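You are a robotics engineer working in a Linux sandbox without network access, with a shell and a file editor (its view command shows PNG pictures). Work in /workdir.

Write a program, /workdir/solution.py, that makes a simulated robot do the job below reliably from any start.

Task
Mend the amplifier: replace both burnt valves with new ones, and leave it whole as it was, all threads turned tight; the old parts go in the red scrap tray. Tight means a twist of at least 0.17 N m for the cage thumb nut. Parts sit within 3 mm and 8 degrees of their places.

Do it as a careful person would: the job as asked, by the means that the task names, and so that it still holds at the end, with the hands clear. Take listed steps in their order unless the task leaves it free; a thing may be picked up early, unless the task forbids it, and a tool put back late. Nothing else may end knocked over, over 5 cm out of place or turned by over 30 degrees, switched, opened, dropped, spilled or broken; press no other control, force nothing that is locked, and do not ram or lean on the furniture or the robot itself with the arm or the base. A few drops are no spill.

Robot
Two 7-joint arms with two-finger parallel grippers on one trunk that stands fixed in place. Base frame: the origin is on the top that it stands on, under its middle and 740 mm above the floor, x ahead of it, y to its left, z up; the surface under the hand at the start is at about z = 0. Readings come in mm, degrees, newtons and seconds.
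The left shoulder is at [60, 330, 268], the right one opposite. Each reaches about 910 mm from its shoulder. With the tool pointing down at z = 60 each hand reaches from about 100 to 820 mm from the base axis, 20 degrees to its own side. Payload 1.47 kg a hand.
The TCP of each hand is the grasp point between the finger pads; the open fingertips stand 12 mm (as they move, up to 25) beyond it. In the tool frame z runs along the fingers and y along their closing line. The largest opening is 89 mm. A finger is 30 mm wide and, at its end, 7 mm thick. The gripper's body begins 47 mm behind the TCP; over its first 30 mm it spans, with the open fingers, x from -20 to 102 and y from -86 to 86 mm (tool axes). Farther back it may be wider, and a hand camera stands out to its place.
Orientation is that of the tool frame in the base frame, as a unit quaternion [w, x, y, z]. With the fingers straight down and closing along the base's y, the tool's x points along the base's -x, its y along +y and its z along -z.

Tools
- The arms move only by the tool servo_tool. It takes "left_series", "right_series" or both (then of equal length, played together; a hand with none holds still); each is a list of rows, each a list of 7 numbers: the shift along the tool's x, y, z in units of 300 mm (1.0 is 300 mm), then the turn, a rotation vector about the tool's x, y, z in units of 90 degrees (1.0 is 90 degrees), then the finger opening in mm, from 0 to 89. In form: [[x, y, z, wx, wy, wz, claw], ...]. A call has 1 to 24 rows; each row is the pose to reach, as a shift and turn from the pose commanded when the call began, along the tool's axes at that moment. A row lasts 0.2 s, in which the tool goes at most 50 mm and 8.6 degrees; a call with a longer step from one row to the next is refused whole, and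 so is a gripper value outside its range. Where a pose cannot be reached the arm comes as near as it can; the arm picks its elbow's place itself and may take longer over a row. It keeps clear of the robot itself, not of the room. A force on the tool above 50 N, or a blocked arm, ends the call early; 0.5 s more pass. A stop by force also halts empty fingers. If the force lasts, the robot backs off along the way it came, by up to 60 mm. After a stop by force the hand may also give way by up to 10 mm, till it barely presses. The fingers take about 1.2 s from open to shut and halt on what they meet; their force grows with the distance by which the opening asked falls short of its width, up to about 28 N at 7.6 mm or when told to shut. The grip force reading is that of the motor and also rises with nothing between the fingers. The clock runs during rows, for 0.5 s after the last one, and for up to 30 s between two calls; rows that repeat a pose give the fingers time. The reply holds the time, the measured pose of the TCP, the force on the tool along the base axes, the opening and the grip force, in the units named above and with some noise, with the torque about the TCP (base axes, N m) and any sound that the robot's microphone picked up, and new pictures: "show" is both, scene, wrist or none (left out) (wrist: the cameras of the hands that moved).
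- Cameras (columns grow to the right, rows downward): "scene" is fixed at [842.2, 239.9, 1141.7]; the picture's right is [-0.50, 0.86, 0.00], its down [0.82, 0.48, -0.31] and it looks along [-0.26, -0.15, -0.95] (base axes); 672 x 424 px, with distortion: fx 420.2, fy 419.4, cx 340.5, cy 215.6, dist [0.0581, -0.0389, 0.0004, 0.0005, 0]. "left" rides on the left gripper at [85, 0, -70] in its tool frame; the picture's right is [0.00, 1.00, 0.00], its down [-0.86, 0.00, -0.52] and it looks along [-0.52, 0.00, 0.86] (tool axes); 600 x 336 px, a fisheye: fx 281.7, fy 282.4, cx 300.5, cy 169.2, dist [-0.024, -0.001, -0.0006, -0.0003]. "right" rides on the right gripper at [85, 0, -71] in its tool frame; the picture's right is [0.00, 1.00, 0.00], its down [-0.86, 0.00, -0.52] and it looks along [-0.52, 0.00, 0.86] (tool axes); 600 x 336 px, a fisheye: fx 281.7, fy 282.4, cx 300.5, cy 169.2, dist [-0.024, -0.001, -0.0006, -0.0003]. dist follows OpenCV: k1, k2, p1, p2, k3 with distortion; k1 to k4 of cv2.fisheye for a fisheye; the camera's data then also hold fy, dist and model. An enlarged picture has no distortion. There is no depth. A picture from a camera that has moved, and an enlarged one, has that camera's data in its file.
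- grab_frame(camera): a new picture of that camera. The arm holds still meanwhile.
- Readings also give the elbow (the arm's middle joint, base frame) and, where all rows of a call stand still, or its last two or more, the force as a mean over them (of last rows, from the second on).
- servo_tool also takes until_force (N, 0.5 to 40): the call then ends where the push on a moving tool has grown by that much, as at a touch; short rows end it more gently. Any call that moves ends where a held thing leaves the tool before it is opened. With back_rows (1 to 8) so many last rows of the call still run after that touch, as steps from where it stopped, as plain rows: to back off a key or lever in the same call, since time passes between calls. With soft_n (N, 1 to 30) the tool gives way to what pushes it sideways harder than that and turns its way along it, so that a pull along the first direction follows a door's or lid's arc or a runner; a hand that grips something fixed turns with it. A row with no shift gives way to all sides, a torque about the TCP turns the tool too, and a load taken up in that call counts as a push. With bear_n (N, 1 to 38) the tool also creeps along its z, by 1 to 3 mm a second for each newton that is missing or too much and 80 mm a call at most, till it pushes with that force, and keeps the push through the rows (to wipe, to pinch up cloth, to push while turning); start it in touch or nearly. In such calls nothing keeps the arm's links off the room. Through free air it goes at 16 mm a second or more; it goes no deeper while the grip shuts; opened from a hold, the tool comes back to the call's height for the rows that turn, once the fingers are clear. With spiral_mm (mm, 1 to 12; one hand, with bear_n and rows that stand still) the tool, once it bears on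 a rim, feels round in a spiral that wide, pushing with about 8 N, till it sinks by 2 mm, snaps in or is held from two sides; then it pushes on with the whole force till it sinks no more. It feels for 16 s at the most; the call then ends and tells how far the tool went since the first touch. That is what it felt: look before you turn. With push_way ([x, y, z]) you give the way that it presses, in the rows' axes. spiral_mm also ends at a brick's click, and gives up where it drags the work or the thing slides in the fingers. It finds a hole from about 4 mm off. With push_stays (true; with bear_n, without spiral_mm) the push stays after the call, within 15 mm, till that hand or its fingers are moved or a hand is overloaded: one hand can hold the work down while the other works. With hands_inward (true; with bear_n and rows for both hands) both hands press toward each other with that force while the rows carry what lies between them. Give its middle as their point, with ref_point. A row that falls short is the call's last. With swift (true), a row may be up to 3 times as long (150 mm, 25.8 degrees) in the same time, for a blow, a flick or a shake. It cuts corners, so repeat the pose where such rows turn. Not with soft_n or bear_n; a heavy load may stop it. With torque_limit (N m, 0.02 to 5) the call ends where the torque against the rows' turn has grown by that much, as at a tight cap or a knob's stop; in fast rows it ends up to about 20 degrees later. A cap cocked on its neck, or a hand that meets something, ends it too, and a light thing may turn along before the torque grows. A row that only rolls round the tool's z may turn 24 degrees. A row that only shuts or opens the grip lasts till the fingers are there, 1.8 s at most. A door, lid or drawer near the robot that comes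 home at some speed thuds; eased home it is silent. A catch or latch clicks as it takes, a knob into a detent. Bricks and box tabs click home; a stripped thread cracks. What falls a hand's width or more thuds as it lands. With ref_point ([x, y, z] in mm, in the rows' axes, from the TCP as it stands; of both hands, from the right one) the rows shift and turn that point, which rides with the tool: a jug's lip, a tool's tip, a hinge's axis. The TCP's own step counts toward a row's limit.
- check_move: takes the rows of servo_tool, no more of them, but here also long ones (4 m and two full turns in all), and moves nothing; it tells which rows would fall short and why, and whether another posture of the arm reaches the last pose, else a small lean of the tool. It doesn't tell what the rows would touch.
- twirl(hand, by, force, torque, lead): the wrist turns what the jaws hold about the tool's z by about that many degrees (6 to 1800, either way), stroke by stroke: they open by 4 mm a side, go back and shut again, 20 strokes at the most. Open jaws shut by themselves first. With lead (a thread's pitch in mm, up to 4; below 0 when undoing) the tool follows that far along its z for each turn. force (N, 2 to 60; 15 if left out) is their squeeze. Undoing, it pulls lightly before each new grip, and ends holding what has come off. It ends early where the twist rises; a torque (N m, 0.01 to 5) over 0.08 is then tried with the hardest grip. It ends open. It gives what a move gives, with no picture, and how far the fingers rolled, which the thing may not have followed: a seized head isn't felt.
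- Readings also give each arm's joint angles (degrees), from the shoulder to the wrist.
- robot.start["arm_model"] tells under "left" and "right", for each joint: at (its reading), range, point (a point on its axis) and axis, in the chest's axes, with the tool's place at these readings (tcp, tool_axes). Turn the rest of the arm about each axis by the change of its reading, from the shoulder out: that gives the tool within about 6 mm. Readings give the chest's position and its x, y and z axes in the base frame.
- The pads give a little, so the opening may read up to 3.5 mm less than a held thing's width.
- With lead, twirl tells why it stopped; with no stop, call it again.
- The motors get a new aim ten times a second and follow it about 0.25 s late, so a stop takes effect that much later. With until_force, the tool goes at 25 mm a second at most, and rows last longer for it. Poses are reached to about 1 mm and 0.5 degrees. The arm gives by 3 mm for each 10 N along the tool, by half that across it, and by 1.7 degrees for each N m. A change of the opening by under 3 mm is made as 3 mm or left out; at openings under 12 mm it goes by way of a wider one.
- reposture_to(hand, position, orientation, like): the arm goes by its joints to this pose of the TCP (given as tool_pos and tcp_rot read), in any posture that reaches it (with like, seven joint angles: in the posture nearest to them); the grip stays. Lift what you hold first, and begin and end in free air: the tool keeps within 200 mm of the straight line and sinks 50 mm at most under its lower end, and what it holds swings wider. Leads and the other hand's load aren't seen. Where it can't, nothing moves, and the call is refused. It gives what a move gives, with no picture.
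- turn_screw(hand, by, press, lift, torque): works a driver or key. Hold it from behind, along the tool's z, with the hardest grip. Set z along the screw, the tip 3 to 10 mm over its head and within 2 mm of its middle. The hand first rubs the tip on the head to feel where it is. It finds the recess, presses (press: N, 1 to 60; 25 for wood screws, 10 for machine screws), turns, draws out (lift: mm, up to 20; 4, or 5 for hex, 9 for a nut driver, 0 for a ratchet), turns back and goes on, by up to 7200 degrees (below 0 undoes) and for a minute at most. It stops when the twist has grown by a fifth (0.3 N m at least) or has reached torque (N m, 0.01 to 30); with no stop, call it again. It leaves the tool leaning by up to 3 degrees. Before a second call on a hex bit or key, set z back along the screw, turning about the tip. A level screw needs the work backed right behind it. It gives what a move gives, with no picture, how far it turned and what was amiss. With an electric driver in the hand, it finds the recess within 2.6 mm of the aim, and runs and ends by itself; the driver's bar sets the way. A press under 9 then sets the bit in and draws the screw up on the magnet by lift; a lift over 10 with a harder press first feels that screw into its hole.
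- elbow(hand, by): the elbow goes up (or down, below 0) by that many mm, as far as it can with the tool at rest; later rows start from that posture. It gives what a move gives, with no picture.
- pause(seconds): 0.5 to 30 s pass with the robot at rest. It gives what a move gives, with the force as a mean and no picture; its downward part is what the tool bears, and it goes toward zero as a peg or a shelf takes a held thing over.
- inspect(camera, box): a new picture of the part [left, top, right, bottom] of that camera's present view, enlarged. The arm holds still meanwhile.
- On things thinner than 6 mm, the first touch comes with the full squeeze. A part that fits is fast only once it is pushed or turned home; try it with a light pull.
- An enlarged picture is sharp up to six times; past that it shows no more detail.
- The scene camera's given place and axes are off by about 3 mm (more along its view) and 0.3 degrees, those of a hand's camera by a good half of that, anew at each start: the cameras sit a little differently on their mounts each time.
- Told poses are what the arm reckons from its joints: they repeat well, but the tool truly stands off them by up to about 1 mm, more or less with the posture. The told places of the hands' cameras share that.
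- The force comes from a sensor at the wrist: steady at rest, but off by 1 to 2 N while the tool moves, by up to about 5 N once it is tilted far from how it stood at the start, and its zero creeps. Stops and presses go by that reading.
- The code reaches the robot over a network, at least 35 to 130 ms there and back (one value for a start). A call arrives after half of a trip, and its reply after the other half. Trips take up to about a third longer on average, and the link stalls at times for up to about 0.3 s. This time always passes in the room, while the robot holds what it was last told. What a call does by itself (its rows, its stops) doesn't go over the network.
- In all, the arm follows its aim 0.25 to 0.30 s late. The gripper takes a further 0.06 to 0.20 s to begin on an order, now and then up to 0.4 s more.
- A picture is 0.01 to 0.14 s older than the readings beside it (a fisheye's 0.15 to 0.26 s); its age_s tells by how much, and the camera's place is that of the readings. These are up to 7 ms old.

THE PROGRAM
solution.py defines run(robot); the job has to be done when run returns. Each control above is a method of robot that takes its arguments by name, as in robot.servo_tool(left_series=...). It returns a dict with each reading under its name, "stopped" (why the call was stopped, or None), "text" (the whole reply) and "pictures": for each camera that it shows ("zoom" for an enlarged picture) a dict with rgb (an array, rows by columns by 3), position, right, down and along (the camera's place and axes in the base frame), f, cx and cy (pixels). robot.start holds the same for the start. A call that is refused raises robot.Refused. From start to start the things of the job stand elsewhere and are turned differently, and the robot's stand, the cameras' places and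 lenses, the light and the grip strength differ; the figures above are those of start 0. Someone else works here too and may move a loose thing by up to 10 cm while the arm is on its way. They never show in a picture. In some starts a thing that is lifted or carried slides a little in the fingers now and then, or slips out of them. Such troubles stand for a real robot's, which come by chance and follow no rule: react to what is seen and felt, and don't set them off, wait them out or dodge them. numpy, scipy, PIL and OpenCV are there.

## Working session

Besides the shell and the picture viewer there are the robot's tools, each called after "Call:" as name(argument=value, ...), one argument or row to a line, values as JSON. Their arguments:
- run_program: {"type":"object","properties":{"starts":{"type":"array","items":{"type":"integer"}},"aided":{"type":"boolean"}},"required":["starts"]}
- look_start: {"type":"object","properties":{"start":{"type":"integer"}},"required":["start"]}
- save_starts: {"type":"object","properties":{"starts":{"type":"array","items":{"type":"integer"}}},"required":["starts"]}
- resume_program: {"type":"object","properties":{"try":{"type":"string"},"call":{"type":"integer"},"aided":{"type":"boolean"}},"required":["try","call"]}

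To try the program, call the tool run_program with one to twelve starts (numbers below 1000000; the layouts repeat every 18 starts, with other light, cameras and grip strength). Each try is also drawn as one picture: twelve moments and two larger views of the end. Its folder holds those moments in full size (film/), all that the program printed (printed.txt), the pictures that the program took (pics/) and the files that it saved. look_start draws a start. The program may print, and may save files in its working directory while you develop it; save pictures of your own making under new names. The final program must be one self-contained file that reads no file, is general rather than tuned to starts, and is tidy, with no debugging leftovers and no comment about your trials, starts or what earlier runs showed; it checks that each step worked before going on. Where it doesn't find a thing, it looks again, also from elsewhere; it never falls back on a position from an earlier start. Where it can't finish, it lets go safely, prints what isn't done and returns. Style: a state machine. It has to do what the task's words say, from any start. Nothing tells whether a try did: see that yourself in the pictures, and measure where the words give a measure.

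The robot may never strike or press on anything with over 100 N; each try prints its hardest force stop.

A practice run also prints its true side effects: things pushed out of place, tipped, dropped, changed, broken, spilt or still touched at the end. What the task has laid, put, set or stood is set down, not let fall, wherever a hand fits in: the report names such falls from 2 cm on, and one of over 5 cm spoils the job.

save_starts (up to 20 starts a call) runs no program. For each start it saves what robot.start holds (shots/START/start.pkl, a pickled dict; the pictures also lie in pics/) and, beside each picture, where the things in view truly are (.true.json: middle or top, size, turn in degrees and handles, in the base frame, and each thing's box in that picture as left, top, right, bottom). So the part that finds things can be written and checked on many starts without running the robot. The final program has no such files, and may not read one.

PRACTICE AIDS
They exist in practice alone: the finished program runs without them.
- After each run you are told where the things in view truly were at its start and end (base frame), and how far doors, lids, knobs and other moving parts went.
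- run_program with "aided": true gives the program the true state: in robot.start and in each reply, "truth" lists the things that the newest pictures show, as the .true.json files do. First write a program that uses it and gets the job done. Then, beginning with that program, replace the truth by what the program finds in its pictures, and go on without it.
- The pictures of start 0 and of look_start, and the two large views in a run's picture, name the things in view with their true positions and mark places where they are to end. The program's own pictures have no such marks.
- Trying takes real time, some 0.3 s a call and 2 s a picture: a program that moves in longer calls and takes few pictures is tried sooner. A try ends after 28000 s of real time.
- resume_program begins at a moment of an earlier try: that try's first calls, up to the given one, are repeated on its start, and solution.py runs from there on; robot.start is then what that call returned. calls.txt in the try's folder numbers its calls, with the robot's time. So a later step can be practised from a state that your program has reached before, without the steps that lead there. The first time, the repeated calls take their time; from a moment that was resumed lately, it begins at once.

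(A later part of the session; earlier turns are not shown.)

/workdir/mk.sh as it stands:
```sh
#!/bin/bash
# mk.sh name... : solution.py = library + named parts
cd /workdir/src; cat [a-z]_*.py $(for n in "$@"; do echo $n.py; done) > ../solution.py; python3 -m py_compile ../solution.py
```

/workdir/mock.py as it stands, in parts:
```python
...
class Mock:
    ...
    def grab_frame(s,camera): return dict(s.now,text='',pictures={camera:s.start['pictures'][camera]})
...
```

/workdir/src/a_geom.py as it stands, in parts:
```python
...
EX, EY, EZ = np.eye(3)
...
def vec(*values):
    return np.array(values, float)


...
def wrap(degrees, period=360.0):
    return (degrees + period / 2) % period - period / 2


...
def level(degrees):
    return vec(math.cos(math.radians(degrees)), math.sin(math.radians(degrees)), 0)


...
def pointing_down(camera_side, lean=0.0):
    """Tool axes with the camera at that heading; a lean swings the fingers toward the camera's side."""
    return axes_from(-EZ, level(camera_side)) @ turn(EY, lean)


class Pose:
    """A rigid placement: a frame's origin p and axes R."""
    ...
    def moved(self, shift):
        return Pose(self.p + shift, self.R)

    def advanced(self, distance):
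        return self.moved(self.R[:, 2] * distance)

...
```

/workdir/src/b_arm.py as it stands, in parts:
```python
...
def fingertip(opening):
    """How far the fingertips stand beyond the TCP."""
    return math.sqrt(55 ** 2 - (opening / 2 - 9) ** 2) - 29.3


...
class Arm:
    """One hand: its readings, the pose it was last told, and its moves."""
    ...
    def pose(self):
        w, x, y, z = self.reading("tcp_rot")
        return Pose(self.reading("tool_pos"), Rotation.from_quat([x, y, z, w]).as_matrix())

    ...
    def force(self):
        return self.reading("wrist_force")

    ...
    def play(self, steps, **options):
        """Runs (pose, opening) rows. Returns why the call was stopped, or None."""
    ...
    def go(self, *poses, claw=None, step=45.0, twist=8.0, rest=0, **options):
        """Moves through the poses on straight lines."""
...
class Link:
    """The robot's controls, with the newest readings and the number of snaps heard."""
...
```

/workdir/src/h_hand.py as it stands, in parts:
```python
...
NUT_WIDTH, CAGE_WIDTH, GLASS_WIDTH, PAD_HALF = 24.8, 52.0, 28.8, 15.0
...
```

```bash
cd /workdir; cat src/a_geom.py src/b_arm.py
```

```text
"""Mends the amplifier: takes off the thumb nuts and the cage, scraps the two burnt valves, plugs in the new ones
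with their stripes to the arrows, and puts the cage back under tight nuts.

Lengths are in mm, angles in degrees, forces in N. Things are found roughly by their colours and then exactly by
fitting their outlines to pictures. The state machine is the class Job, at the end."""

import collections
import copy
import functools
import itertools
import math

import cv2
import numpy as np
from scipy import ndimage, spatial
from scipy.spatial.transform import Rotation

EX, EY, EZ = np.eye(3)
HANDS = ("left", "right")


# ---------------------------------------------------------------- geometry

def vec(*values):
    return np.array(values, float)


def norm(v):
    return float(np.linalg.norm(v))


def unit(v):
    return np.asarray(v, float) / max(norm(v), 1e-12)


def wrap(degrees, period=360.0):
    return (degrees + period / 2) % period - period / 2


def turn(axis, degrees):
    return Rotation.from_rotvec(unit(axis) * math.radians(degrees)).as_matrix()


def rotvec(R):
    return Rotation.from_matrix(R).as_rotvec(degrees=True)


def from_rotvec(w):
    return Rotation.from_rotvec(w, degrees=True).as_matrix()


def heading(v):
    return math.degrees(math.atan2(v[1], v[0]))


def level(degrees):
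    return vec(math.cos(math.radians(degrees)), math.sin(math.radians(degrees)), 0)


def angle_between(a, b):
    return math.degrees(math.acos(np.clip(unit(a) @ unit(b), -1, 1)))


def axes_from(z, x):
    """The frame with this z whose x lies as near to the given x as it can."""
    z = unit(z)
    x = unit(x - (x @ z) * z)
    return np.column_stack([x, np.cross(z, x), z])


def pointing_down(camera_side, lean=0.0):
    """Tool axes with the camera at that heading; a lean swings the fingers toward the camera's side."""
    return axes_from(-EZ, level(camera_side)) @ turn(EY, lean)


class Pose:
    """A rigid placement: a frame's origin p and axes R."""

    def __init__(self, p, R):
        self.p, self.R = np.array(p, float), np.array(R, float)

    def __mul__(self, other):
        return Pose(self.p + self.R @ other.p, self.R @ other.R)

    def __call__(self, points):
        return np.asarray(points, float) @ self.R.T + self.p

    def inverse(self):
        return Pose(-self.R.T @ self.p, self.R.T)

    def moved(self, shift):
        return Pose(self.p + shift, self.R)

    def advanced(self, distance):
        return self.moved(self.R[:, 2] * distance)

    def toward(self, other, share):
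        w = rotvec(self.R.T @ other.R)
        return Pose(self.p + share * (other.p - self.p), self.R @ from_rotvec(share * w))

    def gap(self, other):
        return norm(other.p - self.p), norm(rotvec(self.R.T @ other.R))

    @property
    def yaw(self):
        return heading(self.R[:, 0])


def flat_pose(x, y, yaw, z=0.0):
    return Pose([x, y, z], turn(EZ, yaw))


# A box is a (pose, low corner, high corner).

def box(pose, xs, ys, zs):
    return pose, vec(min(xs), min(ys), min(zs)), vec(max(xs), max(ys), max(zs))


def rod(a, b, radius):
    way = b - a
    return box(Pose(a, axes_from(way, np.cross(way, EZ + 0.01 * EX))), (-radius, radius), (-radius, radius),
               (-radius / 2, norm(way) + radius / 2))


def hidden_by(boxes, eye, points):
    """Which points lie behind one of the boxes, seen from the eye."""
    hidden = np.zeros(points.shape[:-1], bool)
    for pose, low, high in boxes:
        inverse = pose.inverse()
        start = inverse(eye)
        way = inverse(points) - start
        way[np.abs(way) < 1e-9] = 1e-9
        a, b = (low - start) / way, (high - start) / way
        enter, leave = np.minimum(a, b).max(-1), np.maximum(a, b).min(-1)
        hidden |= (enter < leave) & (enter < 1) & (leave > 0)
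    return hidden


def distance_to(boxes, points):
    """How far each point is from the nearest box; negative inside one."""
    nearest = np.full(points.shape[:-1], np.inf)
    for pose, low, high in boxes:
        beyond = np.abs(pose.inverse()(points) - (low + high) / 2) - (high - low) / 2
        nearest = np.minimum(nearest, np.linalg.norm(np.maximum(beyond, 0), axis=-1) + np.minimum(beyond.max(-1), 0))
    return nearest


# ---------------------------------------------------------------- arms

class Setback(Exception):
    """A step did not work."""


class Kinematics:
    """One arm's joint chain, from the model that the robot gives at the start."""

    def __init__(self, model, chest):
        self.rest = np.array(model["at"], float)
        self.low, self.high = np.array(model["range"], float).T
        self.points = chest(model["point"])
        self.axes = np.array([unit(chest.R @ a) for a in model["axis"]])
        u, _, vt = np.linalg.svd(chest.R @ np.array(model["tool_axes"]).T)
        self.tool = Pose(chest(model["tcp"]), u @ vt)
        self.shoulder = self.points[0]

    def forward(self, joints):
        """The tool's pose, and each joint's point and axis."""
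        turns = Rotation.from_rotvec(self.axes * np.radians(joints - self.rest)[:, None]).as_matrix()
        p, R = np.zeros(3), np.eye(3)
        points, axes = np.empty((7, 3)), np.empty((7, 3))
        for i in range(7):
            points[i], axes[i] = p + R @ self.points[i], R @ self.axes[i]
            R = R @ turns[i]
            p = points[i] - R @ self.points[i]
        return Pose(p, R) * self.tool, points, axes

    def swivel(self, joints):
        """How far the elbow has swung from the top, about the line from shoulder to wrist."""
        points = self.forward(joints)[1]
        return abs(heading(axes_from(points[4] - points[0], EZ).T @ (points[3] - points[0])))

    def solve(self, pose, seed, margin=4.0, upright=False):
        """Joint angles near the seed, the elbow a little higher or right on top, that reach the pose; or None.

        The last joint is left free."""
        joints = np.array(seed, float)
        low, high = np.r_[self.low[:6] + margin, -720], np.r_[self.high[:6] - margin, 720]
        joints[2] -= 0.1 * wrap(joints[2], 180)
        if upright:
            joints[2] = low[2] = high[2] = 0.0
        for _ in range(40):
            tool, points, axes = self.forward(joints)
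            error = np.r_[(pose.p - tool.p) / 300, np.radians(rotvec(pose.R @ tool.R.T))]
            if norm(error) < 3e-3:
                return joints
            J = np.vstack([np.cross(axes, tool.p - points).T / 300, axes.T])
            error *= min(1.0, 0.4 / norm(error))
            for _ in range(2):
                step = J.T @ np.linalg.solve(J @ J.T + (1e-4 + 0.02 * norm(error)) * np.eye(6), error)
                J = J * (np.where(step > 0, high - joints, joints - low) > 0.01)
            joints = np.clip(joints + np.degrees(step), low, high)
        return None


def fingertip(opening):
    """How far the fingertips stand beyond the TCP."""
    return math.sqrt(55 ** 2 - (opening / 2 - 9) ** 2) - 29.3


def gripper_points(opening):
    """Points on the skin of the gripper and its camera, in the tool frame."""
    pad, tip = opening / 2, fingertip(opening)
    finger = [(pad, tip), (pad + 3.5, tip), (pad, tip - 10), (pad, tip - 25)]
    finger += [(pad + 7 + 0.4 * back, tip - back) for back in (0, 2.5, 5, 8, 11, 15, 20, 28, 38, 50, 61)]
    points = [(x, side * y, z) for y, z in finger for side in (-1, 1) for x in (-15, -7.5, 0, 7.5, 15)]
    points += [(x, y * (pad + 41), -47) for x in (-20, -7, 7, 20) for y in np.linspace(-1, 1, 11)]
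    points += [(38 * math.cos(a), (58 if z > -160 else 40) * math.sin(a), z) for a in np.arange(12) * math.pi / 6
               for z in (-78, -96, -114, -132, -150, -175, -200, -230, -260, -290)]
    connector = [(-58, y, z) for y in (-22, 0, 22) for z in (-78, -93, -108, -123)]
    camera = [(x, y, -47) for x in np.linspace(32, 102, 7) for y in (-26, -13, 0, 13, 26)]
    camera += [(113, y, z) for y in (-20, 0, 20) for z in (-70, -100)]
    return np.array(points + connector + camera)


class Arm:
    """One hand: its readings, the pose it was last told, and its moves."""

    def __init__(self, link, side):
        self.link, self.side = link, side
        start = link.latest
        chest = Pose(start["chest position"], np.array(start["chest axes"]).T)
        self.chain = Kinematics(start["arm_model"][side], chest)
        self.aim = self.pose
        self.claw = min(89.0, self.opening)
        self.camera = self.load = None

    def reading(self, name):
        return np.array(self.link.latest[f"{self.side}_{name}"], float)

    @property
    def pose(self):
        w, x, y, z = self.reading("tcp_rot")
        return Pose(self.reading("tool_pos"), Rotation.from_quat([x, y, z, w]).as_matrix())

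    @property
    def joints(self):
        return self.reading("joint angles")

    @property
    def force(self):
        return self.reading("wrist_force")

    @property
    def torque(self):
        return self.reading("wrist_torque")

    @property
    def opening(self):
        return float(self.reading("opening"))

    def finger_boxes(self):
        tool, pad, tip = self.pose, self.opening / 2, fingertip(self.opening)
        return [item for side in (-1, 1) for item in (
            box(tool, (-16, 16), (side * (pad - 0.5), side * (pad + 10)), (tip - 40, tip + 1)),
            box(tool, (-18, 18), (side * (pad + 2), side * (pad + 38)), (-60, tip - 30)))]

    def shape(self, with_camera=True):
        """Boxes round the arm as it stands."""
        tool, points = self.pose, self.chain.forward(self.joints)[1]
        boxes = [rod(points[a], points[b], radius) for a, b, radius in ((0, 2, 68), (3, 4, 85), (4, 6, 56))]
        boxes += [rod(points[0] * (1, 1, 0), points[0], 65), box(tool, (-54, 38), (-60, 60), (-150, -55))]
        return boxes + self.finger_boxes() + ([box(tool, (30, 104), (-30, 30), (-120, -47))] if with_camera else [])

    def play(self, steps, **options):
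        """Runs (pose, opening) rows. Returns why the call was stopped, or None."""
        for first in range(0, len(steps), 24):
            part, rows, roll = steps[first:first + 24], [], np.zeros(3)
            for pose, claw in part:
                shift = self.aim.inverse() * pose
                w = rotvec(shift.R)
                if norm(w) > 1e-6 and norm(w - roll) > 180:
                    w = w - 360 * unit(w)
                roll = w
                rows.append([*map(float, shift.p / 300), *map(float, w / 90), float(claw)])
            stopped = self.link.call("servo_tool", **{f"{self.side}_series": rows}, **options)["stopped"]
            way = [self.aim] + [pose for pose, _ in part]
            self.aim, self.claw = part[-1]
            distance, angle = self.aim.gap(self.pose)
            if stopped and "row's line" in stopped:
                self.aim = self.nearest_on(way)
            elif stopped or "bear_n" in options or (distance > 15 or angle > 5) and norm(self.force) < 10:
                self.aim = self.pose
            if stopped:
                return stopped
        return None

    def reposture(self, joints):
        """Brings the arm to about these joint angles with the tool where it is, unless the robot finds no way."""
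        x, y, z, w = map(float, Rotation.from_matrix(self.aim.R).as_quat())
        try:
            return self.link.call("reposture_to", hand=self.side, position=self.aim.p.tolist(),
                                  orientation=[w, x, y, z], like=joints.tolist())["stopped"]
        except self.link.robot.Refused:
            return None

    def nearest_on(self, way):
        """The pose on a chain of rows that is nearest to the measured one."""
        here = self.pose
        poses = [a.toward(b, share) for a, b in zip(way, way[1:]) for share in np.linspace(0, 1, 41)]
        return min(poses, key=lambda pose: math.hypot(*pose.gap(here)))

    def line(self, start, end, claw, step=45.0, twist=8.0):
        distance, angle = start.gap(end)
        count = max(1, math.ceil(distance / step), math.ceil(angle / twist))
        return [(start.toward(end, k / count), claw) for k in range(1, count + 1)]

    def go(self, *poses, claw=None, step=45.0, twist=8.0, rest=0, **options):
        """Moves through the poses on straight lines."""
        claw = self.claw if claw is None else claw
        steps, start = [], self.aim
        for pose in poses:
            steps += self.line(start, pose, claw, step, twist)
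            start = pose
        return self.play(steps + steps[-1:] * rest, **options)

    def arm_room(self, joints, obstacles):
        """The room that the forearm has to spare from one list of boxes, and the upper arm from the other."""
        points = self.chain.forward(joints)[1]
        return vec(distance_to(obstacles[0], np.linspace(points[3], points[4], 8)).min() - 95,
                   distance_to(obstacles[1], np.linspace(points[0], points[2], 13)[4:]).min() - 85)

    def column_gap(self, pose):
        """How near the gripper and its camera come to the axis of the arm's own column."""
        corners = pose([(102, 0, -70), (0, 60, -100), (0, -60, -100), (-54, 0, -100)])
        return np.linalg.norm((corners - self.chain.shoulder)[:, :2], axis=1).min()

    def course(self, goal, start, joints, obstacles=((), ())):
        """The poses on a straight way to the goal and the joint angles at its end, or None.

        It rolls the way round that keeps the wrist off its stop, never lets the wrist straighten out, keeps the
        arm off the obstacles and the gripper off the column."""
        swing = unit(np.cross(start.R[:, 2], goal.R[:, 2])) * angle_between(start.R[:, 2], goal.R[:, 2])
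        roll = rotvec((from_rotvec(swing) @ start.R).T @ goal.R)[2]

        def way(twist):
            count = max(1, math.ceil(norm(goal.p - start.p) / 45), math.ceil(abs(twist) / 20 + norm(swing) / 10))
            return [Pose(start.p + s * (goal.p - start.p), from_rotvec(s * swing) @ start.R @ turn(EZ, s * twist))
                    for s in np.arange(1, count + 1) / count]

        least_bend, least_room = min(18.0, joints[5]), np.minimum(0, self.arm_room(joints, obstacles) - 3)
        for pose in way(roll)[-1::-2][::-1]:
            joints = self.chain.solve(pose, joints)
            if joints is None or joints[5] < least_bend or np.any(self.arm_room(joints, obstacles) < least_room):
                return None
        tool, _, axes = self.chain.forward(joints)
        roll += (wrap(joints[6]) - joints[6]) * np.sign(axes[6] @ tool.R[:, 2])
        joints[6] = wrap(joints[6])
        poses, least_gap = way(roll), min(110, self.column_gap(start) - 3)
        if abs(joints[6]) > self.chain.high[6] or min(map(self.column_gap, poses)) < least_gap:
            return None
        return poses, joints

    def settle(self, goal):
        """Trims the aim if the tool has come to rest beside the goal."""
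        here = self.pose
        miss = goal.p - here.p
        if norm(np.cross(miss, goal.R[:, 2])) > 1.0 or here.gap(goal)[1] > 0.7:
            self.go(Pose(self.aim.p + 0.7 * miss, goal.R @ here.R.T @ self.aim.R))

    def grip(self, claw, rest=0):
        self.play([(self.aim, claw)] * (1 + rest))
        return self.opening

    def rolls(self, start, degrees, claw, advance=0.0):
        count = max(1, math.ceil(abs(degrees) / 23.5))
        return [(start * Pose(EZ * advance * k / count, turn(EZ, degrees * k / count)), claw)
                for k in range(1, count + 1)]

    def roll_room(self):
        """How far the wrist can roll about the tool's z: (back, forth), the first one negative."""
        tool, _, axes = self.chain.forward(self.joints)
        ends = np.sign(axes[6] @ tool.R[:, 2]) * (vec(self.chain.low[6], self.chain.high[6]) - self.joints[6])
        return ends.min(), ends.max()


class Link:
    """The robot's controls, with the newest readings and the number of snaps heard."""

    def __init__(self, robot):
        self.robot, self.latest, self.snaps = robot, dict(robot.start), 0

    def call(self, control, **arguments):
        reply = getattr(self.robot, control)(**arguments)
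        self.latest.update(reply)
        self.snaps += any("heard" in line and "snap" in line for line in reply["text"].splitlines())
        return reply
```

```bash
cd /workdir; for f in f_things g_room h_hand i_job; do echo "#### $f"; diff src/$f.py old/src_cage_righting/$f.py | grep -v '^---' ; done | head -330
```

```text
#### f_things
8a9,12
> CAGE_MIDDLE, CAGE_HALF = EZ * CAGE_HEIGHT / 2, vec(84, 26, CAGE_HEIGHT / 2)
> # How the cage can rest on a place: upright, on either end, upside down, on its side.
> CAGE_RESTS = [Pose((np.abs(R[2]) @ CAGE_HALF) * EZ - R @ CAGE_MIDDLE, R)
>               for R in (np.eye(3), turn(EY, 90), turn(EY, -90), turn(EX, 180), turn(EX, 90))]
12,15c16,22
< def cage_pattern(floor):
<     top = floor + CAGE_HEIGHT
<     return [(spots(both(0, 16, 32, 48), (-17, 0, 17), top) + spots(both(79), both(21), top), "red", 3),
<             (spots(both(100, 115), (-15, 0, 15), top) + spots(both(0, 35, 70), both(42), top), "red", -2)]
> CAGE_PATTERN = [(spots(both(0, 16, 32, 48), (-17, 0, 17), CAGE_TOP) + spots(both(79), both(21), CAGE_TOP), "red", 3),
>                 (spots(both(100, 115), (-15, 0, 15), CAGE_TOP) + spots(both(0, 35, 70), both(42), CAGE_TOP), "red", -2)]
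> 
> 
> def bulk_pattern(floor):
>     """The cage, however it lies."""
>     return [(ring(0, 1, floor + 45) + ring(18, 6, floor + 45) + ring(34, 10, floor + 45), "red", 1)]
146a154,229
> 
> 
> def cage_edges(eye):
>     """All edges of the cage that show, however it lies."""
>     rows, offset = [], (eye - CAGE_MIDDLE) / CAGE_HALF
>     for k, a, b in itertools.product(range(3), (-1, 1), (-1, 1)):
>         along, first, second = np.roll(np.eye(3), -k, 0) * [[1], [a], [b]]
>         if max(offset @ first, offset @ second) > 1:
>             ends = [CAGE_MIDDLE + (first + second + way * along) * CAGE_HALF for way in (-1, 1)]
>             rows.append(straight_edge(*ends, first + second, 0, int(CAGE_HALF[k] / 2)))
>     return np.vstack(rows)
> 
> 
> def fit_cage_shape(views, near, screens, reds):
>     """The pose in which the cage's bulk covers the most red and the least else, near that point, and its merit.
> 
>     screens may hide it; in front of reds, which are red themselves, it does not show."""
>     maps, random = [], np.random.default_rng(0)
>     corners = CAGE_HALF * np.array(list(itertools.product((-1, 1), repeat=3)))
>     for view in views:
>         red = tint_of(view.colours(3.0, near), "red") > 0.3
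>         worth = np.where(red, 1.0, -0.3 - 0.7 * view.mask(screens)) * view.mask(reds)
>         maps.append(cv2.resize(worth.astype(np.float32), None, fx=0.2, fy=0.2, interpolation=cv2.INTER_AREA))
> 
>     def merit(pose):
>         points, covered, area = pose(corners), 0.0, 0.0
>         for view, worth in zip(views, maps):
>             hull = cv2.convexHull(np.clip(3.2 * view.project(points) - 6, -30000, 30000).astype(np.int32))
>             covered += np.vdot(cv2.fillConvexPoly(np.zeros_like(worth), hull, 1.0, shift=4), worth)
>             area += 15000 * (0.2 * view.scale(near)) ** 2
>         return covered / area + min(0, points[:, 2].min()) / 100
> 
>     poses = [Pose(near + lift * EZ, turn(EZ, yaw) @ rest.R)
>              for yaw in range(0, 180, 15) for rest in CAGE_RESTS[::2] for lift in (0, 40)]
>     for count, tries, shift, twist in ((72, 25, 25, 5), (12, 100, 10, 8), (4, 200, 4, 4), (2, 200, 1.5, 1.5)):
>         ranked = []
>         for pose in poses[:count]:
>             best = merit(pose), pose
>             for step in random.standard_normal((tries, 6)) * random.random((tries, 1)):
>                 trial = Pose(best[1].p + shift * step[:3], from_rotvec(twist * step[3:]) @ best[1].R)
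>                 best = max(best, (merit(trial), trial), key=lambda pair: pair[0])
>             ranked.append(best)
>         merits, poses = zip(*sorted(ranked, key=lambda pair: -pair[0]))
>     return poses[0] * Pose(-CAGE_MIDDLE, np.eye(3)), merits[0]
> 
> 
> def levelled(pose):
>     """The cage's pose laid flat on the table, if it is nearly so; or None."""
>     up = pose.R[:, np.abs(pose.R[2]).argmax()]
>     up = up * np.sign(up[2])
>     R = from_rotvec(np.degrees(np.cross(up, EZ))) @ pose.R
>     middle = vec(*pose(CAGE_MIDDLE)[:2], np.abs(R[2]) @ CAGE_HALF)
>     flat = angle_between(up, EZ) < 6 and norm(middle - pose(CAGE_MIDDLE)) < 7
>     return Pose(middle - R @ CAGE_MIDDLE, R) if flat else None
> 
> 
> def top_roughness(views, pose, screens):
>     """How much the brightness varies over the cage's top: little if that is its plain top, much if it is its mouth."""
>     grid, figures = pose(spots(np.arange(-56, 57, 4), np.arange(-20, 21, 4), CAGE_HEIGHT)), []
>     for view in views:
>         uv, seen = view.sees(grid, screens)
>         if unit(view.pose.p - grid.mean(0)) @ pose.R[:, 2] > 0.25 and seen.mean() > 0.3:
>             shades = np.where(seen, sample(view.softened(1.0), uv)[:, 1], np.nan).reshape(-1, 11)
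>             figures.append(np.nanmean(np.abs(np.diff(shades, axis=0))))
>     return max(figures, default=0.035)
> 
> 
> def fit_loose_cage(views, pose, before, screens):
>     """Refines a pose of the cage's bulk, with the right face for its top and its x as before; or returns None."""
>     flat = levelled(pose)
>     pose, slack = flat or pose, [4, 4, 0, 0, 0, 3] if flat else [4, 4, 4, 3, 3, 3]
>     fit = fit_outline(views, cage_edges, pose, slack, screens, Pose(pose(CAGE_MIDDLE), np.eye(3)), fine=0.8)
>     if fit.support < 0.4:
>         return None
>     pose = min(fit.pose, fit.pose * CAGE_RESTS[3], key=lambda pose: top_roughness(views, pose, screens))
>     return pose if pose.R[:, 0] @ before.R[:, 0] >= 0 else pose * flat_pose(0, 0, 180)
#### g_room
3a4
> NUT_WIDTH, CAGE_WIDTH, CAGE_WALL, GLASS_WIDTH, PAD_HALF = 24.8, 52.0, 2.0, 28.8, 15.0
9c10
< PATTERNS = {"nut": (nut_pattern, [0]), "cage": (cage_pattern, np.arange(0, 180, 4)), "valve": (base_pattern, [0])}
> PATTERNS = {"nut": nut_pattern, "cage": bulk_pattern, "valve": base_pattern}
72a74,76
>     def red_boxes(self):
>         return tray_boxes(self.tray) + leaflet_boxes(self.leaflet)[:1]
> 
85,86c89
<         cage = cage_pattern(DECK) if caged else []
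<         things = (("amplifier", AMPLIFIER_PATTERN + cage, 360, amplifier_outline(caged)),
>         things = (("amplifier", AMPLIFIER_PATTERN + CAGE_PATTERN * caged, 360, amplifier_outline(caged)),
139,143c142,146
<         pattern, yaws = PATTERNS[kind]
<         places = []
<         for floor in (0.0,) if kind == "cage" else (0.0, TRAY_FLOOR, BLOCK_HEIGHT, DECK, TRANSFORMER_TOP, CAGE_TOP):
<             plan = Plan(views, centre, half, 3.0 if kind == "nut" else 4.0, self.boxes_above(max(floor + 5, 35)))
<             for merit, pose in plan.locate(pattern(floor), yaws, 20, 30):
>         places, is_cage = [], kind == "cage"
>         for floor in (0.0, DECK) if is_cage else (0.0, TRAY_FLOOR, BLOCK_HEIGHT, DECK, TRANSFORMER_TOP, CAGE_TOP):
>             hidden = self.red_boxes() if is_cage else self.boxes_above(max(floor + 5, 35))
>             plan = Plan(views, centre, half, 3.0 if kind == "nut" else 4.0, hidden)
>             for merit, pose in plan.locate(PATTERNS[kind](floor), [0], 20, 30):
166a170,190
>     return grips
> 
> 
> @functools.cache
> def cage_grips():
>     """Ways to take the cage however it lies: (cost, tool pose in its frame, width).
> 
>     Across its width where that is free; else by an end wall, with one finger in its mouth."""
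>     places = spots(both(35, 70) + [0], [0], 8) + spots(both(35, 70) + [0], [0], CAGE_HEIGHT - 8)
>     places += [(x, 0, z) for x in both(76) for z in (25, 46, 68)]
>     grips, bulk, skin = [], [cage_box(flat_pose(0, 0, 0))], gripper_points(CAGE_WIDTH + 20)
>     for place, pitch, side in itertools.product(places, range(0, 360, 15), (0, 180)):
>         tool = Pose(place, turn(EY, pitch) @ pointing_down(side))
>         if distance_to(bulk, np.vstack([tool(skin), tool(EZ * -47)])).min() > 6 > distance_to(bulk, tool(EZ * 30)[None]):
>             grips.append((norm(tool.p - CAGE_MIDDLE) / 20, tool, CAGE_WIDTH))
>     for end, flank, slope, side in itertools.product((-1, 1), (-1, 1), (35, 45, 55, 65), (1, -1)):
>         cos, sin = level(slope)[:2]
>         height = 6 + PAD_HALF * cos
>         tips = vec(83 * end, flank * (height - 26), ((50 - height) * cos - PAD_HALF - 3) / sin)
>         axes = axes_from(vec(0, -flank * sin, cos), side * vec(0, flank * cos, sin))
>         grips.append((6 + slope / 8, Pose(tips, axes).advanced(-fingertip(CAGE_WALL)), CAGE_WALL))
#### h_hand
4d3
< NUT_WIDTH, CAGE_WIDTH, GLASS_WIDTH, PAD_HALF = 24.8, 52.0, 28.8, 15.0
7c6
< TIGHT = 0.26
> TIGHT, TIGHT_ENOUGH = 0.25, 0.215
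34a34,38
> def can_rest(tool, width):
>     """Whether a tool with that pose over a place on the table points down or level and keeps off the table."""
>     return tool.R[2, 2] < 0.1 and tool(gripper_points(width + 14))[:, 2].min() > 8
> 
> 
215,225c219,224
<     def wrench(self, idle_twist):
<         """Rolls on in small steps until the nut is tight, and returns the twist that it bears; or None.
< 
<         It goes by plain steps, since the wrist springs back after a stop."""
<         twists = [0.0, 0.0]
<         while len(twists) < 40 and self.roll_room()[1] > 10:
<             self.play(self.rolls(self.aim, 3, self.claw))
<             twists.append(self.torque[2] - idle_twist)
<             if np.mean(twists[-3:]) >= TIGHT:
<                 return np.mean(twists[-3:])
<             if len(twists) > 10 and np.mean(np.abs(twists[-8:])) < 0.05:
>     def wrench(self):
>         """Rolls on slowly while the wrist has room. Tells whether the nut bears a tight twist, or thrice halts one."""
>         halts = 0
>         for _ in range(6):
>             start, twist, room = self.aim, -self.torque[2], self.roll_room()[1] - 8
>             if twist >= TIGHT_ENOUGH or halts == 3 or room < 15:
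227c226,229
<         return None
>             growth = float(np.clip(TIGHT - twist, 0.12, 0.32))
>             stopped = self.play(self.rolls(start, min(room, 70), self.claw, twist=5), torque_limit=growth)
>             halts += bool(stopped) and twist + growth >= TIGHT_ENOUGH and start.gap(self.aim)[1] < 10
>         return halts == 3 or -self.torque[2] >= TIGHT_ENOUGH
304,306c306
<             as_before = flat_pose(*near.p[:2], part.pose.yaw + wrap(near.yaw - part.pose.yaw, 180))
<             fit = fit_outline(views, outline, as_before, [8, 8, 0, 0, 0, 6])
<             return fit.pose if fit.support > 0.55 else None
>             return self.see_loose_cage(views, near(EZ * 40))
316a317,329
>     def see_loose_cage(self, views, middle):
>         """The cage's pose from these views and from slanting ones across its corners; or None."""
>         cage, reds = self.room.cage, self.room.red_boxes()
>         screens = self.room.boxes(cage)
>         pose, merit = fit_cage_shape(views, middle, screens, reds)
>         if merit < 0.4:
>             return None
>         middle, corner = pose(CAGE_MIDDLE), heading(pose.R[:, np.abs(pose.R[2]).argmin()]) + 45
>         sides = sorted(wrap(corner + quarter - self.outward(middle)) for quarter in range(0, 360, 90))
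>         slanting = [self.try_look(middle, 130, 300, self.outward(middle) + side, 36) for side in sides]
>         views = views + [view for view in slanting if view]
>         return fit_loose_cage(views, fit_cage_shape(views, middle, screens, reds)[0], cage.pose, screens)
> 
364a378,388
>     def check_cage(self):
>         """Looks whether the cage is in the hand; held by a wall, it does not show in the opening."""
>         cage = self.load
>         middle = (self.pose * cage.hold)(CAGE_MIDDLE)
>         view = self.camera.close_up(middle, 100)
>         view.screens = self.finger_boxes()
>         uv, seen = view.sees(middle + 0.7 * (cage.points(self.pose * cage.hold) - middle))
>         if np.sum(tint_of(sample(view.colours(3.0, middle), uv[seen]), "red") > 0.3) < 0.4 * seen.sum():
>             cage.state, self.load = "missing", None
>             raise Setback(f"the cage is not in the {self.side} hand")
> 
397a422,435
>         return None
> 
>     def righting_grip(self, pose, rests):
>         """A clear grip on the cage in that pose, with which it can be set down in one of these ways; or None."""
>         room, ranks = self.room, []
>         for (cost, grip, width), rest in itertools.product(cage_grips(), rests):
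>             tool, resting = pose * grip, rest * grip
>             if tool.R[2, 2] < -0.4 and can_rest(resting, width):
>                 ranks.append((cost + sum(angle_between(at.R[:, 2], -EZ) / 40 for at in (tool, resting)) ** 2
>                               + abs(wrap(tool.yaw - self.outward(tool.p))) / 120, len(ranks), tool, width))
>         for _, _, tool, width in sorted(ranks):
>             way = [tool.advanced(-back) for back in (60, 30, 0)]
>             if room.clearance(way, gripper_points(width + 20), room.cage).min() > 3 and self.reaches(way[0], tool):
>                 return tool, width
#### i_job
71a72,73
>         if part is room.cage and self.purpose == "right_cage":
>             return "stand_cage"
240,243c242,245
<         """Looks where a valve that was just moved has come to rest."""
<         valve = self.part
<         valve.state, base = "missing", valve.pose(EZ * VALVE_BASE)
<         self.pick_out([valve], [flat_pose(base[0], base[1], 0, self.room.floor_under(base))])
>         """Looks where a valve or the cage that was just moved has come to rest."""
>         part = self.part
>         part.state, base = "missing", part.pose(CAGE_MIDDLE if part.kind == "cage" else EZ * VALVE_BASE)
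>         self.pick_out([part], [flat_pose(base[0], base[1], 0, self.room.floor_under(base))])
282c284
<         hand, cage = self.left, self.part
>         hand, cage, self.purpose = self.left, self.part, None
323c325,328
<         for self.hand in self.hands if part.kind == "nut" else [self.left]:
>         if part.kind == "cage":
>             self.hand, self.grip = self.left, not leans(part.pose) and self.left.upright_grip(part)
>             return "lift_part" if self.grip else "right_cage"
>         for self.hand in self.hands:
349a355,389
>     def right_cage(self):
>         """Takes a cage that has tumbled so that it can be stood upright, else on end, else upside down."""
>         cage = self.part
>         for rests, self.hand in itertools.product((CAGE_RESTS[:1], CAGE_RESTS[1:3], CAGE_RESTS[3:4]), self.hands):
>             grip = self.visits["right_cage"] < 12 and self.hand.righting_grip(cage.pose, rests)
>             if grip:
>                 break
>         else:
>             raise Setback("the cage lies where no hand can take it")
>         hand, (tool, width) = self.hand, grip
>         hand.other.go_home()
>         hand.fly(tool.advanced(-60), width + 20)
>         hand.take(cage, cage.pose, tool, width)
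>         self.purpose = "right_cage"
>         hand.draw_out(50, 8)
>         return "choose"
> 
>     def stand_cage(self):
>         """Sets the cage down as near to upright as the grip allows, where it can be righted further."""
>         hand, room, cage = self.hand, self.room, self.part
>         hand.check_cage()
>         for rest, better in zip(CAGE_RESTS, ([], CAGE_RESTS[:1], CAGE_RESTS[:1], CAGE_RESTS[1:3])):
>             hold = cage.hold * rest.inverse()
>             for place in itertools.islice(hand.parkings(cage, hold), 80 * can_rest(hold.inverse(), cage.width)):
>                 tool = place * hold.inverse()
>                 if (room.clearance([tool.advanced(-45)], gripper_points(cage.width + 14))[0] > 8
>                         and (not better or any(taker.righting_grip(place * rest, better) for taker in self.hands))
>                         and hand.try_flight(tool.moved(EZ * 30))):
>                     hand.set_down(tool, "loose")
>                     self.purpose = None
>                     hand.go_home()
>                     return "find_again"
>         hand.go_home()
>         raise Setback("there is no room on the table for the cage")
> 
436d475
<             idle_twist = hand.torque[2]
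443,446c482,483
<             twist = snug and hand.wrench(idle_twist)
<             if twist:
<                 nut.state, nut.rise = "mended", 0.0
<                 print(f"A thumb nut is turned tight with {twist:.2f} N m.")
>             if snug and hand.wrench():
>                 nut.state, nut.rise, strained = "mended", 0.0, hand.torque[2]
447a485
>                 print(f"A thumb nut is turned tight with {hand.torque[2] - strained:.2f} N m.")
698c736
<             elif part.state == "held" and part.misses % 3 == 0:
>             elif part.state == "held" and part.kind == "valve" and part.misses % 3 == 0:
709a748,749
>             elif self.part is self.room.cage and self.purpose == "right_cage":
>                 self.stand_cage()
```

```bash
cd /workdir; ls -t runs | head -5; d=$(ls -t runs | head -1); ls runs/$d runs/$d/film; cat runs/$d/printed.txt; tail -30 runs/$d/calls.txt | cut -c1-220
```

```text
044_start190
043_start190
042_start186
041_start189
040_start189
runs/044_start190:
calls.txt
film
film.png
pics
printed.txt
solution.py

runs/044_start190/film:
00_715s.png
01_727s.png
02_731s.png
03_732s.png
04_735s.png
05_737s.png
06_737s.png
07_739s.png
08_740s.png
09_743s.png
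10_745s.png
11_745s.png
stopped in row 6 (left hand): the force on the tool changed by as much as was asked; the commanded pose now lies on the row's line, as far along as the tool got
touch [ 331.3 -220.3   71.1] F [ 0.6 -0.3  0.3] ([331.0, -220.0, 26.0], 155.0, 90)
None
dragged [ 370.  -270.8   70.8] F [-1.   1.5  5.3] ([372.0, -265.0, 26.0], 119.0, 90)
lifted [ 370.6 -270.2   79.1] F [ 0.4 -0.3 -0.4] ([372.0, -265.0, 26.0], 119.0, 90)
axes [[ 0.86  0.48 -0.15]
 [ 0.48 -0.87 -0.08]
 [-0.17 -0.   -0.98]]
stopped in row 5 (left hand): the force on the tool changed by as much as was asked; the commanded pose now lies on the row's line, as far along as the tool got
touch [ 421.6 -237.    69.6] F [ 0.5 -0.2  0.2] ([372.0, -265.0, 26.0], 119.0, 90)
None
25 [ 440.1 -226.6   62.2] F [ 0.  -0.1 -0.1] ([372.0, -265.0, 26.0], 119.0, 90)
None
50 [ 456.7 -217.4   43.1] F [ 0.2 -0.1 -0.3] ([372.0, -265.0, 26.0], 119.0, 90)
None
75 [ 466.4 -213.5   21.2] F [-2.6  0.   6.2] ([372.0, -265.0, 26.0], 119.0, 90)
out [ 488.1 -201.6   21.5] F [-1.7 -1.4  3.5] ([372.0, -265.0, 26.0], 119.0, 90)
up [ 501.7 -192.3  139.9] F [ 0.1  0.  -0.2] ([372.0, -265.0, 26.0], 119.0, 90)
414 723.5 s servo_tool
415 725.5 s servo_tool
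416 727.3 s servo_tool
417 727.4 s grab_frame
418 727.5 s grab_frame
419 730.7 s servo_tool
420 730.8 s grab_frame
421 730.9 s grab_frame
422 732.1 s servo_tool
423 732.2 s grab_frame
424 732.2 s grab_frame
425 733.4 s servo_tool
426 735.0 s servo_tool
427 735.1 s grab_frame
428 735.2 s grab_frame
429 736.8 s servo_tool
430 736.9 s grab_frame
431 736.9 s grab_frame
432 738.6 s servo_tool
433 738.6 s grab_frame
434 738.7 s grab_frame
435 740.4 s servo_tool
436 740.4 s grab_frame
437 740.5 s grab_frame
438 742.9 s servo_tool
439 743.0 s grab_frame
440 743.1 s grab_frame
441 745.3 s servo_tool
442 745.4 s grab_frame
443 745.4 s grab_frame
```

```bash
cd /workdir; cat > src/e22.py <<'EOF'


def run(robot):
    link = Link(robot); arm = Arm(link, "left"); right = Arm(link, "right")
    def truth(tag):
        t = [t for t in robot.grab_frame(camera="scene")["truth"] if t["name"] == "valve cage"] or [t for t in robot.grab_frame(camera="left")["truth"] if t["name"] == "valve cage"]
        print(tag, arm.pose.p, "F", arm.force, t and (t[0]["centre"], t[0]["yaw"], t[0]["tilt"]))
        return t and t[0]
    right.go(right.aim.moved(vec(0, -120, 0)))
    GAPE = 70
    mid, mouth = vec(331, -220, 0), 65
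    press = lambda mid, mouth: Pose(mid + EZ * 52, pointing_down(mouth)).advanced(-fingertip(GAPE))
    tool = press(mid, mouth)
    arm.go(Pose(tool.p + EZ * 180, tool.R), claw=GAPE); arm.go(tool.moved(EZ * 12), step=25)
    arm.go(tool.moved(-EZ * 5), step=3, until_force=2)
    arm.go(arm.aim, rest=2, bear_n=6); truth("touch")
    mid, mouth = vec(370, -270, 0), 20
    goal = press(mid, mouth); goal = Pose((*goal.p[:2], arm.aim.p[2]), goal.R)
    arm.go(goal, step=6, twist=4, rest=1, bear_n=6)
    arm.go(arm.aim.moved(EZ * 12), step=4); t = truth("lifted")
    mid, mouth = vec(*t["centre"][:2], 0), t["yaw"] - 90 if abs(wrap(t["yaw"] - 90 - mouth)) < 90 else t["yaw"] + 90
    out, D = level(mouth), 9
    def at(theta):
        c, s = math.cos(math.radians(theta)), math.sin(math.radians(theta))
        corner = mid + out * (46 - D * c + 52 * s) + EZ * (D * s + 52 * c)
        return Pose(corner, pointing_down(mouth)) * Pose((PAD_HALF, 0, -fingertip(GAPE)), np.eye(3))
    arm.go(at(0).moved(EZ * 12)); arm.go(at(0).moved(-EZ * 4), step=3, until_force=2); truth("touch")
    shift = EZ * (arm.pose.p[2] - at(0).p[2] - 2.5)
    arm.go(at(0).moved(shift)); truth("press")
    for a, b in ((0, 15), (15, 30), (30, 50), (50, 72)):
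        print(arm.play([(at(th).moved(shift), GAPE) for th in np.linspace(a, b, 7)[1:]])); truth(b)
    arm.go(arm.aim.moved(out * 25 + EZ * 3), step=3); truth("out")
    arm.go(arm.aim.moved(out * 15 + EZ * 120), step=20); truth("up")
EOF
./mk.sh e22
```

```text
(no output)
```

Call:
resume_program(
  try="038_start190",
  call=412,
  aided=true,
)

```text
start 190: the program ran to its end; ended at 749 s after 26 calls; force stops 0; side effects: none; picture: runs/045_start190/film.png
truly, at the start (base frame, mm): amplifier chassis middle [503.0, 77.0, 77.0], turned 68.0 degrees; valve cage middle [497.0, 79.0, 96.0], turned 68.0 degrees; new valve middle [643.0, -322.0, 15.0], turned -29.0 degrees; new valve middle [492.0, -335.0, 15.0], turned -72.0 degrees; cage thumb nut middle [472.0, 16.0, 149.0], turned 68.0 degrees; cage thumb nut middle [522.0, 142.0, 149.0], turned 68.0 degrees; burnt valve middle [487.0, 55.0, 84.0], turned 68.0 degrees; burnt valve middle [506.0, 103.0, 84.0], turned 68.0 degrees; red scrap tray top [518.0, 426.0, 3.0], turned 82.0 degrees; amplifier leaflet middle [231.0, 126.0, 133.0], turned 93.0 degrees; valve block middle [599.0, -241.0, 12.0], turned 83.0 degrees
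truly, at the end (base frame, mm): amplifier chassis middle [502.0, 77.0, 77.0], turned 68.0 degrees; valve cage middle [373.0, -267.0, 26.0], turned 128.0 degrees; new valve middle [507.0, 103.0, 84.0], turned 69.0 degrees; new valve middle [488.0, 55.0, 84.0], turned 69.0 degrees; cage thumb nut middle [421.0, 281.0, 6.0], turned 152.0 degrees; cage thumb nut middle [386.0, 199.0, 6.0], turned 54.0 degrees; burnt valve middle [459.0, 425.0, 19.0], turned 150.0 degrees; burnt valve middle [518.0, 422.0, 18.0], turned -30.0 degrees; red scrap tray top [518.0, 426.0, 3.0], turned 82.0 degrees; valve block middle [599.0, -241.0, 12.0], turned 83.0 degrees; green band t-shirt middle [412.0, -544.0, 46.0], its own corners (two of the hem, then the upper outer ends) [[313.0, -501.0, 2.0], [345.0, -519.0, 1.0], [315.0, -583.0, 30.0], [315.0, -569.0, 4.0]], the middle of its top edge [470.0, -565.0, 79.0], 13% lying open; amplifier leaflet middle [231.0, 126.0, 133.0], turned 93.0 degrees
touch [ 331.8 -220.7   70.5] F [-0.8  2.5  7.7] ([332.0, -220.0, 26.0], 155.0, 90)
lifted [ 369.4 -269.4   78.6] F [ 0.3 -0.3 -0.5] ([370.0, -263.0, 26.0], 120.0, 90)
touch [ 414.7 -236.6   71.1] F [ 0.4 -0.5  0.4] ([370.0, -263.0, 26.0], 120.0, 90)
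press [ 414.6 -236.6   70.9] F [-0.1  0.8  3.7] ([370.0, -263.0, 26.0], 120.0, 90)
None
15 [ 425.4 -230.6   71.1] F [-1.5 -0.6  3.8] ([378.0, -261.0, 26.0], 122.0, 90)
None
30 [ 437.1 -224.5   70.8] F [-1.8 -1.4  6.2] ([388.0, -257.0, 28.0], 123.0, 88)
None
50 [ 455.9 -215.    65.5] F [ 2.8  2.  11.9] ([400.0, -249.0, 43.0], 123.0, 65)
stopped in row 2 (left hand): the held thing left the tool; the commanded pose is now the measured one
72 [ 454.7 -212.7   52.9] F [ 0.1 -0.2 -0.1] ([367.0, -271.0, 32.0], 128.0, 83)
out [ 476.2 -200.4   55.4] F [ 0.3 -0.4 -0.2] ([373.0, -267.0, 26.0], 128.0, 90)
up [ 488.7 -192.3  175.7] F [ 0.5 -0.3 -0.6] ([373.0, -267.0, 26.0], 128.0, 90)
```

```bash
cd /workdir; cat > src/e22.py <<'EOF'


def run(robot):
    link = Link(robot); arm = Arm(link, "left"); right = Arm(link, "right")
    def truth(tag):
        t = [t for t in robot.grab_frame(camera="scene")["truth"] if t["name"] == "valve cage"] or [t for t in robot.grab_frame(camera="left")["truth"] if t["name"] == "valve cage"]
        t = t and t[0]; d = None
        if t:
            th = math.radians(90 - t["tilt"]); out = level(t["yaw"] - 90)
            corner = arm.pose((-PAD_HALF, 0, fingertip(70))) - vec(*t["centre"])
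            along = out * math.cos(th) - EZ * math.sin(th); normal = out * math.sin(th) + EZ * math.cos(th)
            d = round(46.2 - corner @ along, 1), round(corner @ normal - 26, 1)
        print(tag, arm.pose.p, "F", arm.force, t and (t["centre"], t["yaw"], t["tilt"]), d)
        return t
    right.go(right.aim.moved(vec(0, -120, 0)))
    GAPE = 70
    mid, mouth = vec(331, -220, 0), 65
    press = lambda mid, mouth: Pose(mid + EZ * 52, pointing_down(mouth)).advanced(-fingertip(GAPE))
    tool = press(mid, mouth)
    arm.go(Pose(tool.p + EZ * 180, tool.R), claw=GAPE); arm.go(tool.moved(EZ * 12), step=25)
    arm.go(tool.moved(-EZ * 5), step=3, until_force=2)
    arm.go(arm.aim, rest=2, bear_n=14); truth("touch")
    mid, mouth = vec(370, -270, 0), 20
    goal = press(mid, mouth); goal = Pose((*goal.p[:2], arm.aim.p[2]), goal.R)
    arm.go(goal, step=6, twist=4, rest=1, bear_n=14)
    arm.go(arm.aim.moved(EZ * 15), step=4); t = truth("lifted")
    for D, laps, stops in ((9, (6, 6, 3, 2, 4, 8), (0, 12, 24, 36, 48, 60, 72)), (9, (6, 6, 3, 2, 4, 8), (0, 72)), (12, (8, 7, 3, 2, 4, 8), (0, 72))):
        mid, mouth = vec(*t["centre"][:2], 0), t["yaw"] - 90
        out = level(mouth)
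        def at(theta, lap=0):
            c, s = math.cos(math.radians(theta)), math.sin(math.radians(theta))
            corner = mid + out * (46 - D * c + 52 * s) + EZ * (D * s + 52 * c - lap)
            return Pose(corner, pointing_down(mouth)) * Pose((PAD_HALF, 0, -fingertip(GAPE)), np.eye(3))
        arm.go(at(0).moved(EZ * 12)); arm.go(at(0).moved(-EZ * 4), step=3, until_force=2)
        shift = EZ * (arm.pose.p[2] - at(0).p[2])
        arm.go(at(0, laps[0]).moved(shift), rest=1); truth("press")
        for a, b in zip(stops, stops[1:]):
            s = arm.play([(at(th, np.interp(th, (0, 10, 22, 32, 50, 72), laps)).moved(shift), GAPE) for th in range(a + 4, b + 1, 4)]); truth(b)
            if s: print(s[:60]); break
        arm.go(arm.aim.moved(out * 25 + EZ * 3), step=3)
        arm.go(arm.aim.moved(out * 15 + EZ * 100), step=20); t = truth("up")
        if t["tilt"] < 20: break
EOF
./mk.sh e22
```

```text
(no output)
```

Call:
resume_program(
  try="038_start190",
  call=412,
  aided=true,
)

```text
start 190: the program ran to its end; ended at 751 s after 28 calls; force stops 0; side effects: none; picture: runs/046_start190/film.png
truly, at the start (base frame, mm): amplifier chassis middle [503.0, 77.0, 77.0], turned 68.0 degrees; valve cage middle [497.0, 79.0, 96.0], turned 68.0 degrees; new valve middle [643.0, -322.0, 15.0], turned -29.0 degrees; new valve middle [492.0, -335.0, 15.0], turned -72.0 degrees; cage thumb nut middle [472.0, 16.0, 149.0], turned 68.0 degrees; cage thumb nut middle [522.0, 142.0, 149.0], turned 68.0 degrees; burnt valve middle [487.0, 55.0, 84.0], turned 68.0 degrees; burnt valve middle [506.0, 103.0, 84.0], turned 68.0 degrees; red scrap tray top [518.0, 426.0, 3.0], turned 82.0 degrees; amplifier leaflet middle [231.0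, 126.0, 133.0], turned 93.0 degrees; valve block middle [599.0, -241.0, 12.0], turned 83.0 degrees
truly, at the end (base frame, mm): amplifier chassis middle [502.0, 77.0, 77.0], turned 68.0 degrees; valve cage middle [422.0, -243.0, 46.0], turned 114.0 degrees; new valve middle [507.0, 103.0, 84.0], turned 69.0 degrees; new valve middle [488.0, 55.0, 84.0], turned 69.0 degrees; cage thumb nut middle [421.0, 281.0, 6.0], turned 152.0 degrees; cage thumb nut middle [386.0, 199.0, 6.0], turned 54.0 degrees; burnt valve middle [459.0, 425.0, 19.0], turned 150.0 degrees; burnt valve middle [518.0, 422.0, 18.0], turned -30.0 degrees; red scrap tray top [518.0, 426.0, 3.0], turned 82.0 degrees; valve block middle [599.0, -241.0, 12.0], turned 83.0 degrees; green band t-shirt middle [412.0, -544.0, 46.0], its own corners (two of the hem, then the upper outer ends) [[313.0, -501.0, 2.0], [345.0, -519.0, 1.0], [315.0, -583.0, 30.0], [315.0, -569.0, 4.0]], the middle of its top edge [470.0, -565.0, 79.0], 13% lying open; amplifier leaflet middle [231.0, 126.0, 133.0], turned 93.0 degrees
touch [ 332.  -221.4   68.9] F [-2.2  4.2 14.3] ([332.0, -221.0, 26.0], 155.0, 90) (np.float64(61.6), np.float64(-2.2))
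lifted [ 369.  -268.8   74. ] F [ 0.3 -0.4 -0.4] ([372.0, -268.0, 26.0], 116.0, 90) (np.float64(64.2), np.float64(2.9))
press [ 418.8 -245.9   70.7] F [-0.7  0.8  7.5] ([372.0, -268.0, 26.0], 116.0, 90) (np.float64(9.4), np.float64(-0.5))
12 [ 427.6 -242.5   71. ] F [-1.7 -1.2  4.8] ([380.0, -265.0, 26.0], 116.0, 90) (np.float64(8.6), np.float64(-0.1))
24 [ 437.5 -237.1   71. ] F [-0.8 -0.9  3.7] ([389.0, -260.0, 26.0], 116.0, 90) (np.float64(7.6), np.float64(-0.1))
36 [ 446.4 -234.2   70.5] F [-2.6 -0.6  8.3] ([397.0, -257.0, 26.0], 116.0, 90) (np.float64(6.9), np.float64(-0.6))
48 [ 456.8 -230.    71.3] F [-2.4  3.  18.7] ([404.0, -256.0, 34.0], 115.0, 79) (np.float64(6.6), np.float64(0.2))
60 [ 463.2 -223.5   46.7] F [ 0.4 -0.4 -0.2] ([423.0, -244.0, 46.0], 114.0, 0) (np.float64(27.7), np.float64(4.1))
72 [ 470.9 -221.1   46.1] F [-0.8  3.5 11.7] ([427.0, -243.0, 48.0], 114.0, 4) (np.float64(22.9), np.float64(6.4))
up [ 504.3 -203.3  138.3] F [ 0.4 -0.3 -0.9] ([422.0, -243.0, 46.0], 114.0, 0) (np.float64(119.3), np.float64(50.4))
```

```bash
cd /workdir; cat > src/e22.py <<'EOF'


def run(robot):
    link = Link(robot); arm = Arm(link, "left"); right = Arm(link, "right")
    def truth(tag):
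        t = [t for t in robot.grab_frame(camera="scene")["truth"] if t["name"] == "valve cage"] or [t for t in robot.grab_frame(camera="left")["truth"] if t["name"] == "valve cage"]
        t = t and t[0]; d = None
        if t:
            th = math.radians(90 - t["tilt"]); out = level(t["yaw"] - 90)
            corner = arm.pose((-PAD_HALF, 0, fingertip(70))) - vec(*t["centre"])
            along = out * math.cos(th) - EZ * math.sin(th); normal = out * math.sin(th) + EZ * math.cos(th)
            d = round(float(46.2 - corner @ along), 1), round(float(corner @ normal - 26), 1)
        print(tag, arm.pose.p, "F", arm.force, t and (t["centre"], t["yaw"], t["tilt"]), d)
        return t
    def press(force):
        arm.go(arm.aim.moved(-EZ * 18), step=3, until_force=2)
        for _ in range(8):
            if arm.force[2] < force: arm.go(arm.aim.moved(-EZ * 2.5))
    right.go(right.aim.moved(vec(0, -120, 0)))
    GAPE = 70
    top = lambda mid, mouth: Pose(mid + EZ * 52, pointing_down(mouth)).advanced(-fingertip(GAPE))
    tool = top(vec(331, -220, 0), 65)
    arm.go(Pose(tool.p + EZ * 180, tool.R), claw=GAPE); arm.go(tool.moved(EZ * 12), step=25)
    arm.go(tool.moved(-EZ * 5), step=3, until_force=2)
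    arm.go(arm.aim, rest=2, bear_n=12)
    goal = top(vec(370, -270, 0), 20); goal = Pose((*goal.p[:2], arm.aim.p[2]), goal.R)
    arm.go(goal, step=6, twist=4, rest=1, bear_n=12)
    arm.go(arm.aim.moved(EZ * 25), step=8); t = truth("lifted")
    for D in (7, 4, 10, 7):
        mid, mouth = vec(*t["centre"][:2], 0), t["yaw"] - 90
        out = level(mouth)
        def at(theta):
            c, s = math.cos(math.radians(theta)), math.sin(math.radians(theta))
            corner = mid + out * (46 - D * c + 52 * s) + EZ * (D * s + 52 * c)
            return Pose(corner, pointing_down(mouth, -theta / 4)) * Pose((PAD_HALF, 0, -fingertip(GAPE)), np.eye(3))
        arm.go(at(0).moved(EZ * 12)); press(14); truth(f"press {D}")
        lap = at(0).p[2] - arm.aim.p[2]
        s = arm.play([(at(th).moved(-EZ * np.interp(th, (15, 45), (lap, 5))), GAPE) for th in range(4, 69, 4)]); truth(f"arc lap {lap:.1f}")
        if s: print(s[:60])
        arm.go(arm.aim.moved(out * 25 + EZ * 3), step=3)
        arm.go(arm.aim.moved(out * 15 + EZ * 100), step=20); t = truth("up")
        if t["tilt"] < 20:
            mid, mouth = vec(*t["centre"][:2], 0), t["yaw"] - 90
            out = level(mouth)
            tool = Pose(mid - out * (26 - 4 + 15) + EZ * 92.5, pointing_down(mouth)).advanced(-fingertip(GAPE))
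            arm.go(tool.moved(EZ * 30)); arm.go(tool.moved(EZ * 12)); press(10)
            arm.go(arm.aim.moved(-out * 45), step=5); arm.go(arm.aim.moved(EZ * 40 - out * 10)); t = truth("reset")
            if t["tilt"] < 80: break
EOF
./mk.sh e22
```

```text
(no output)
```

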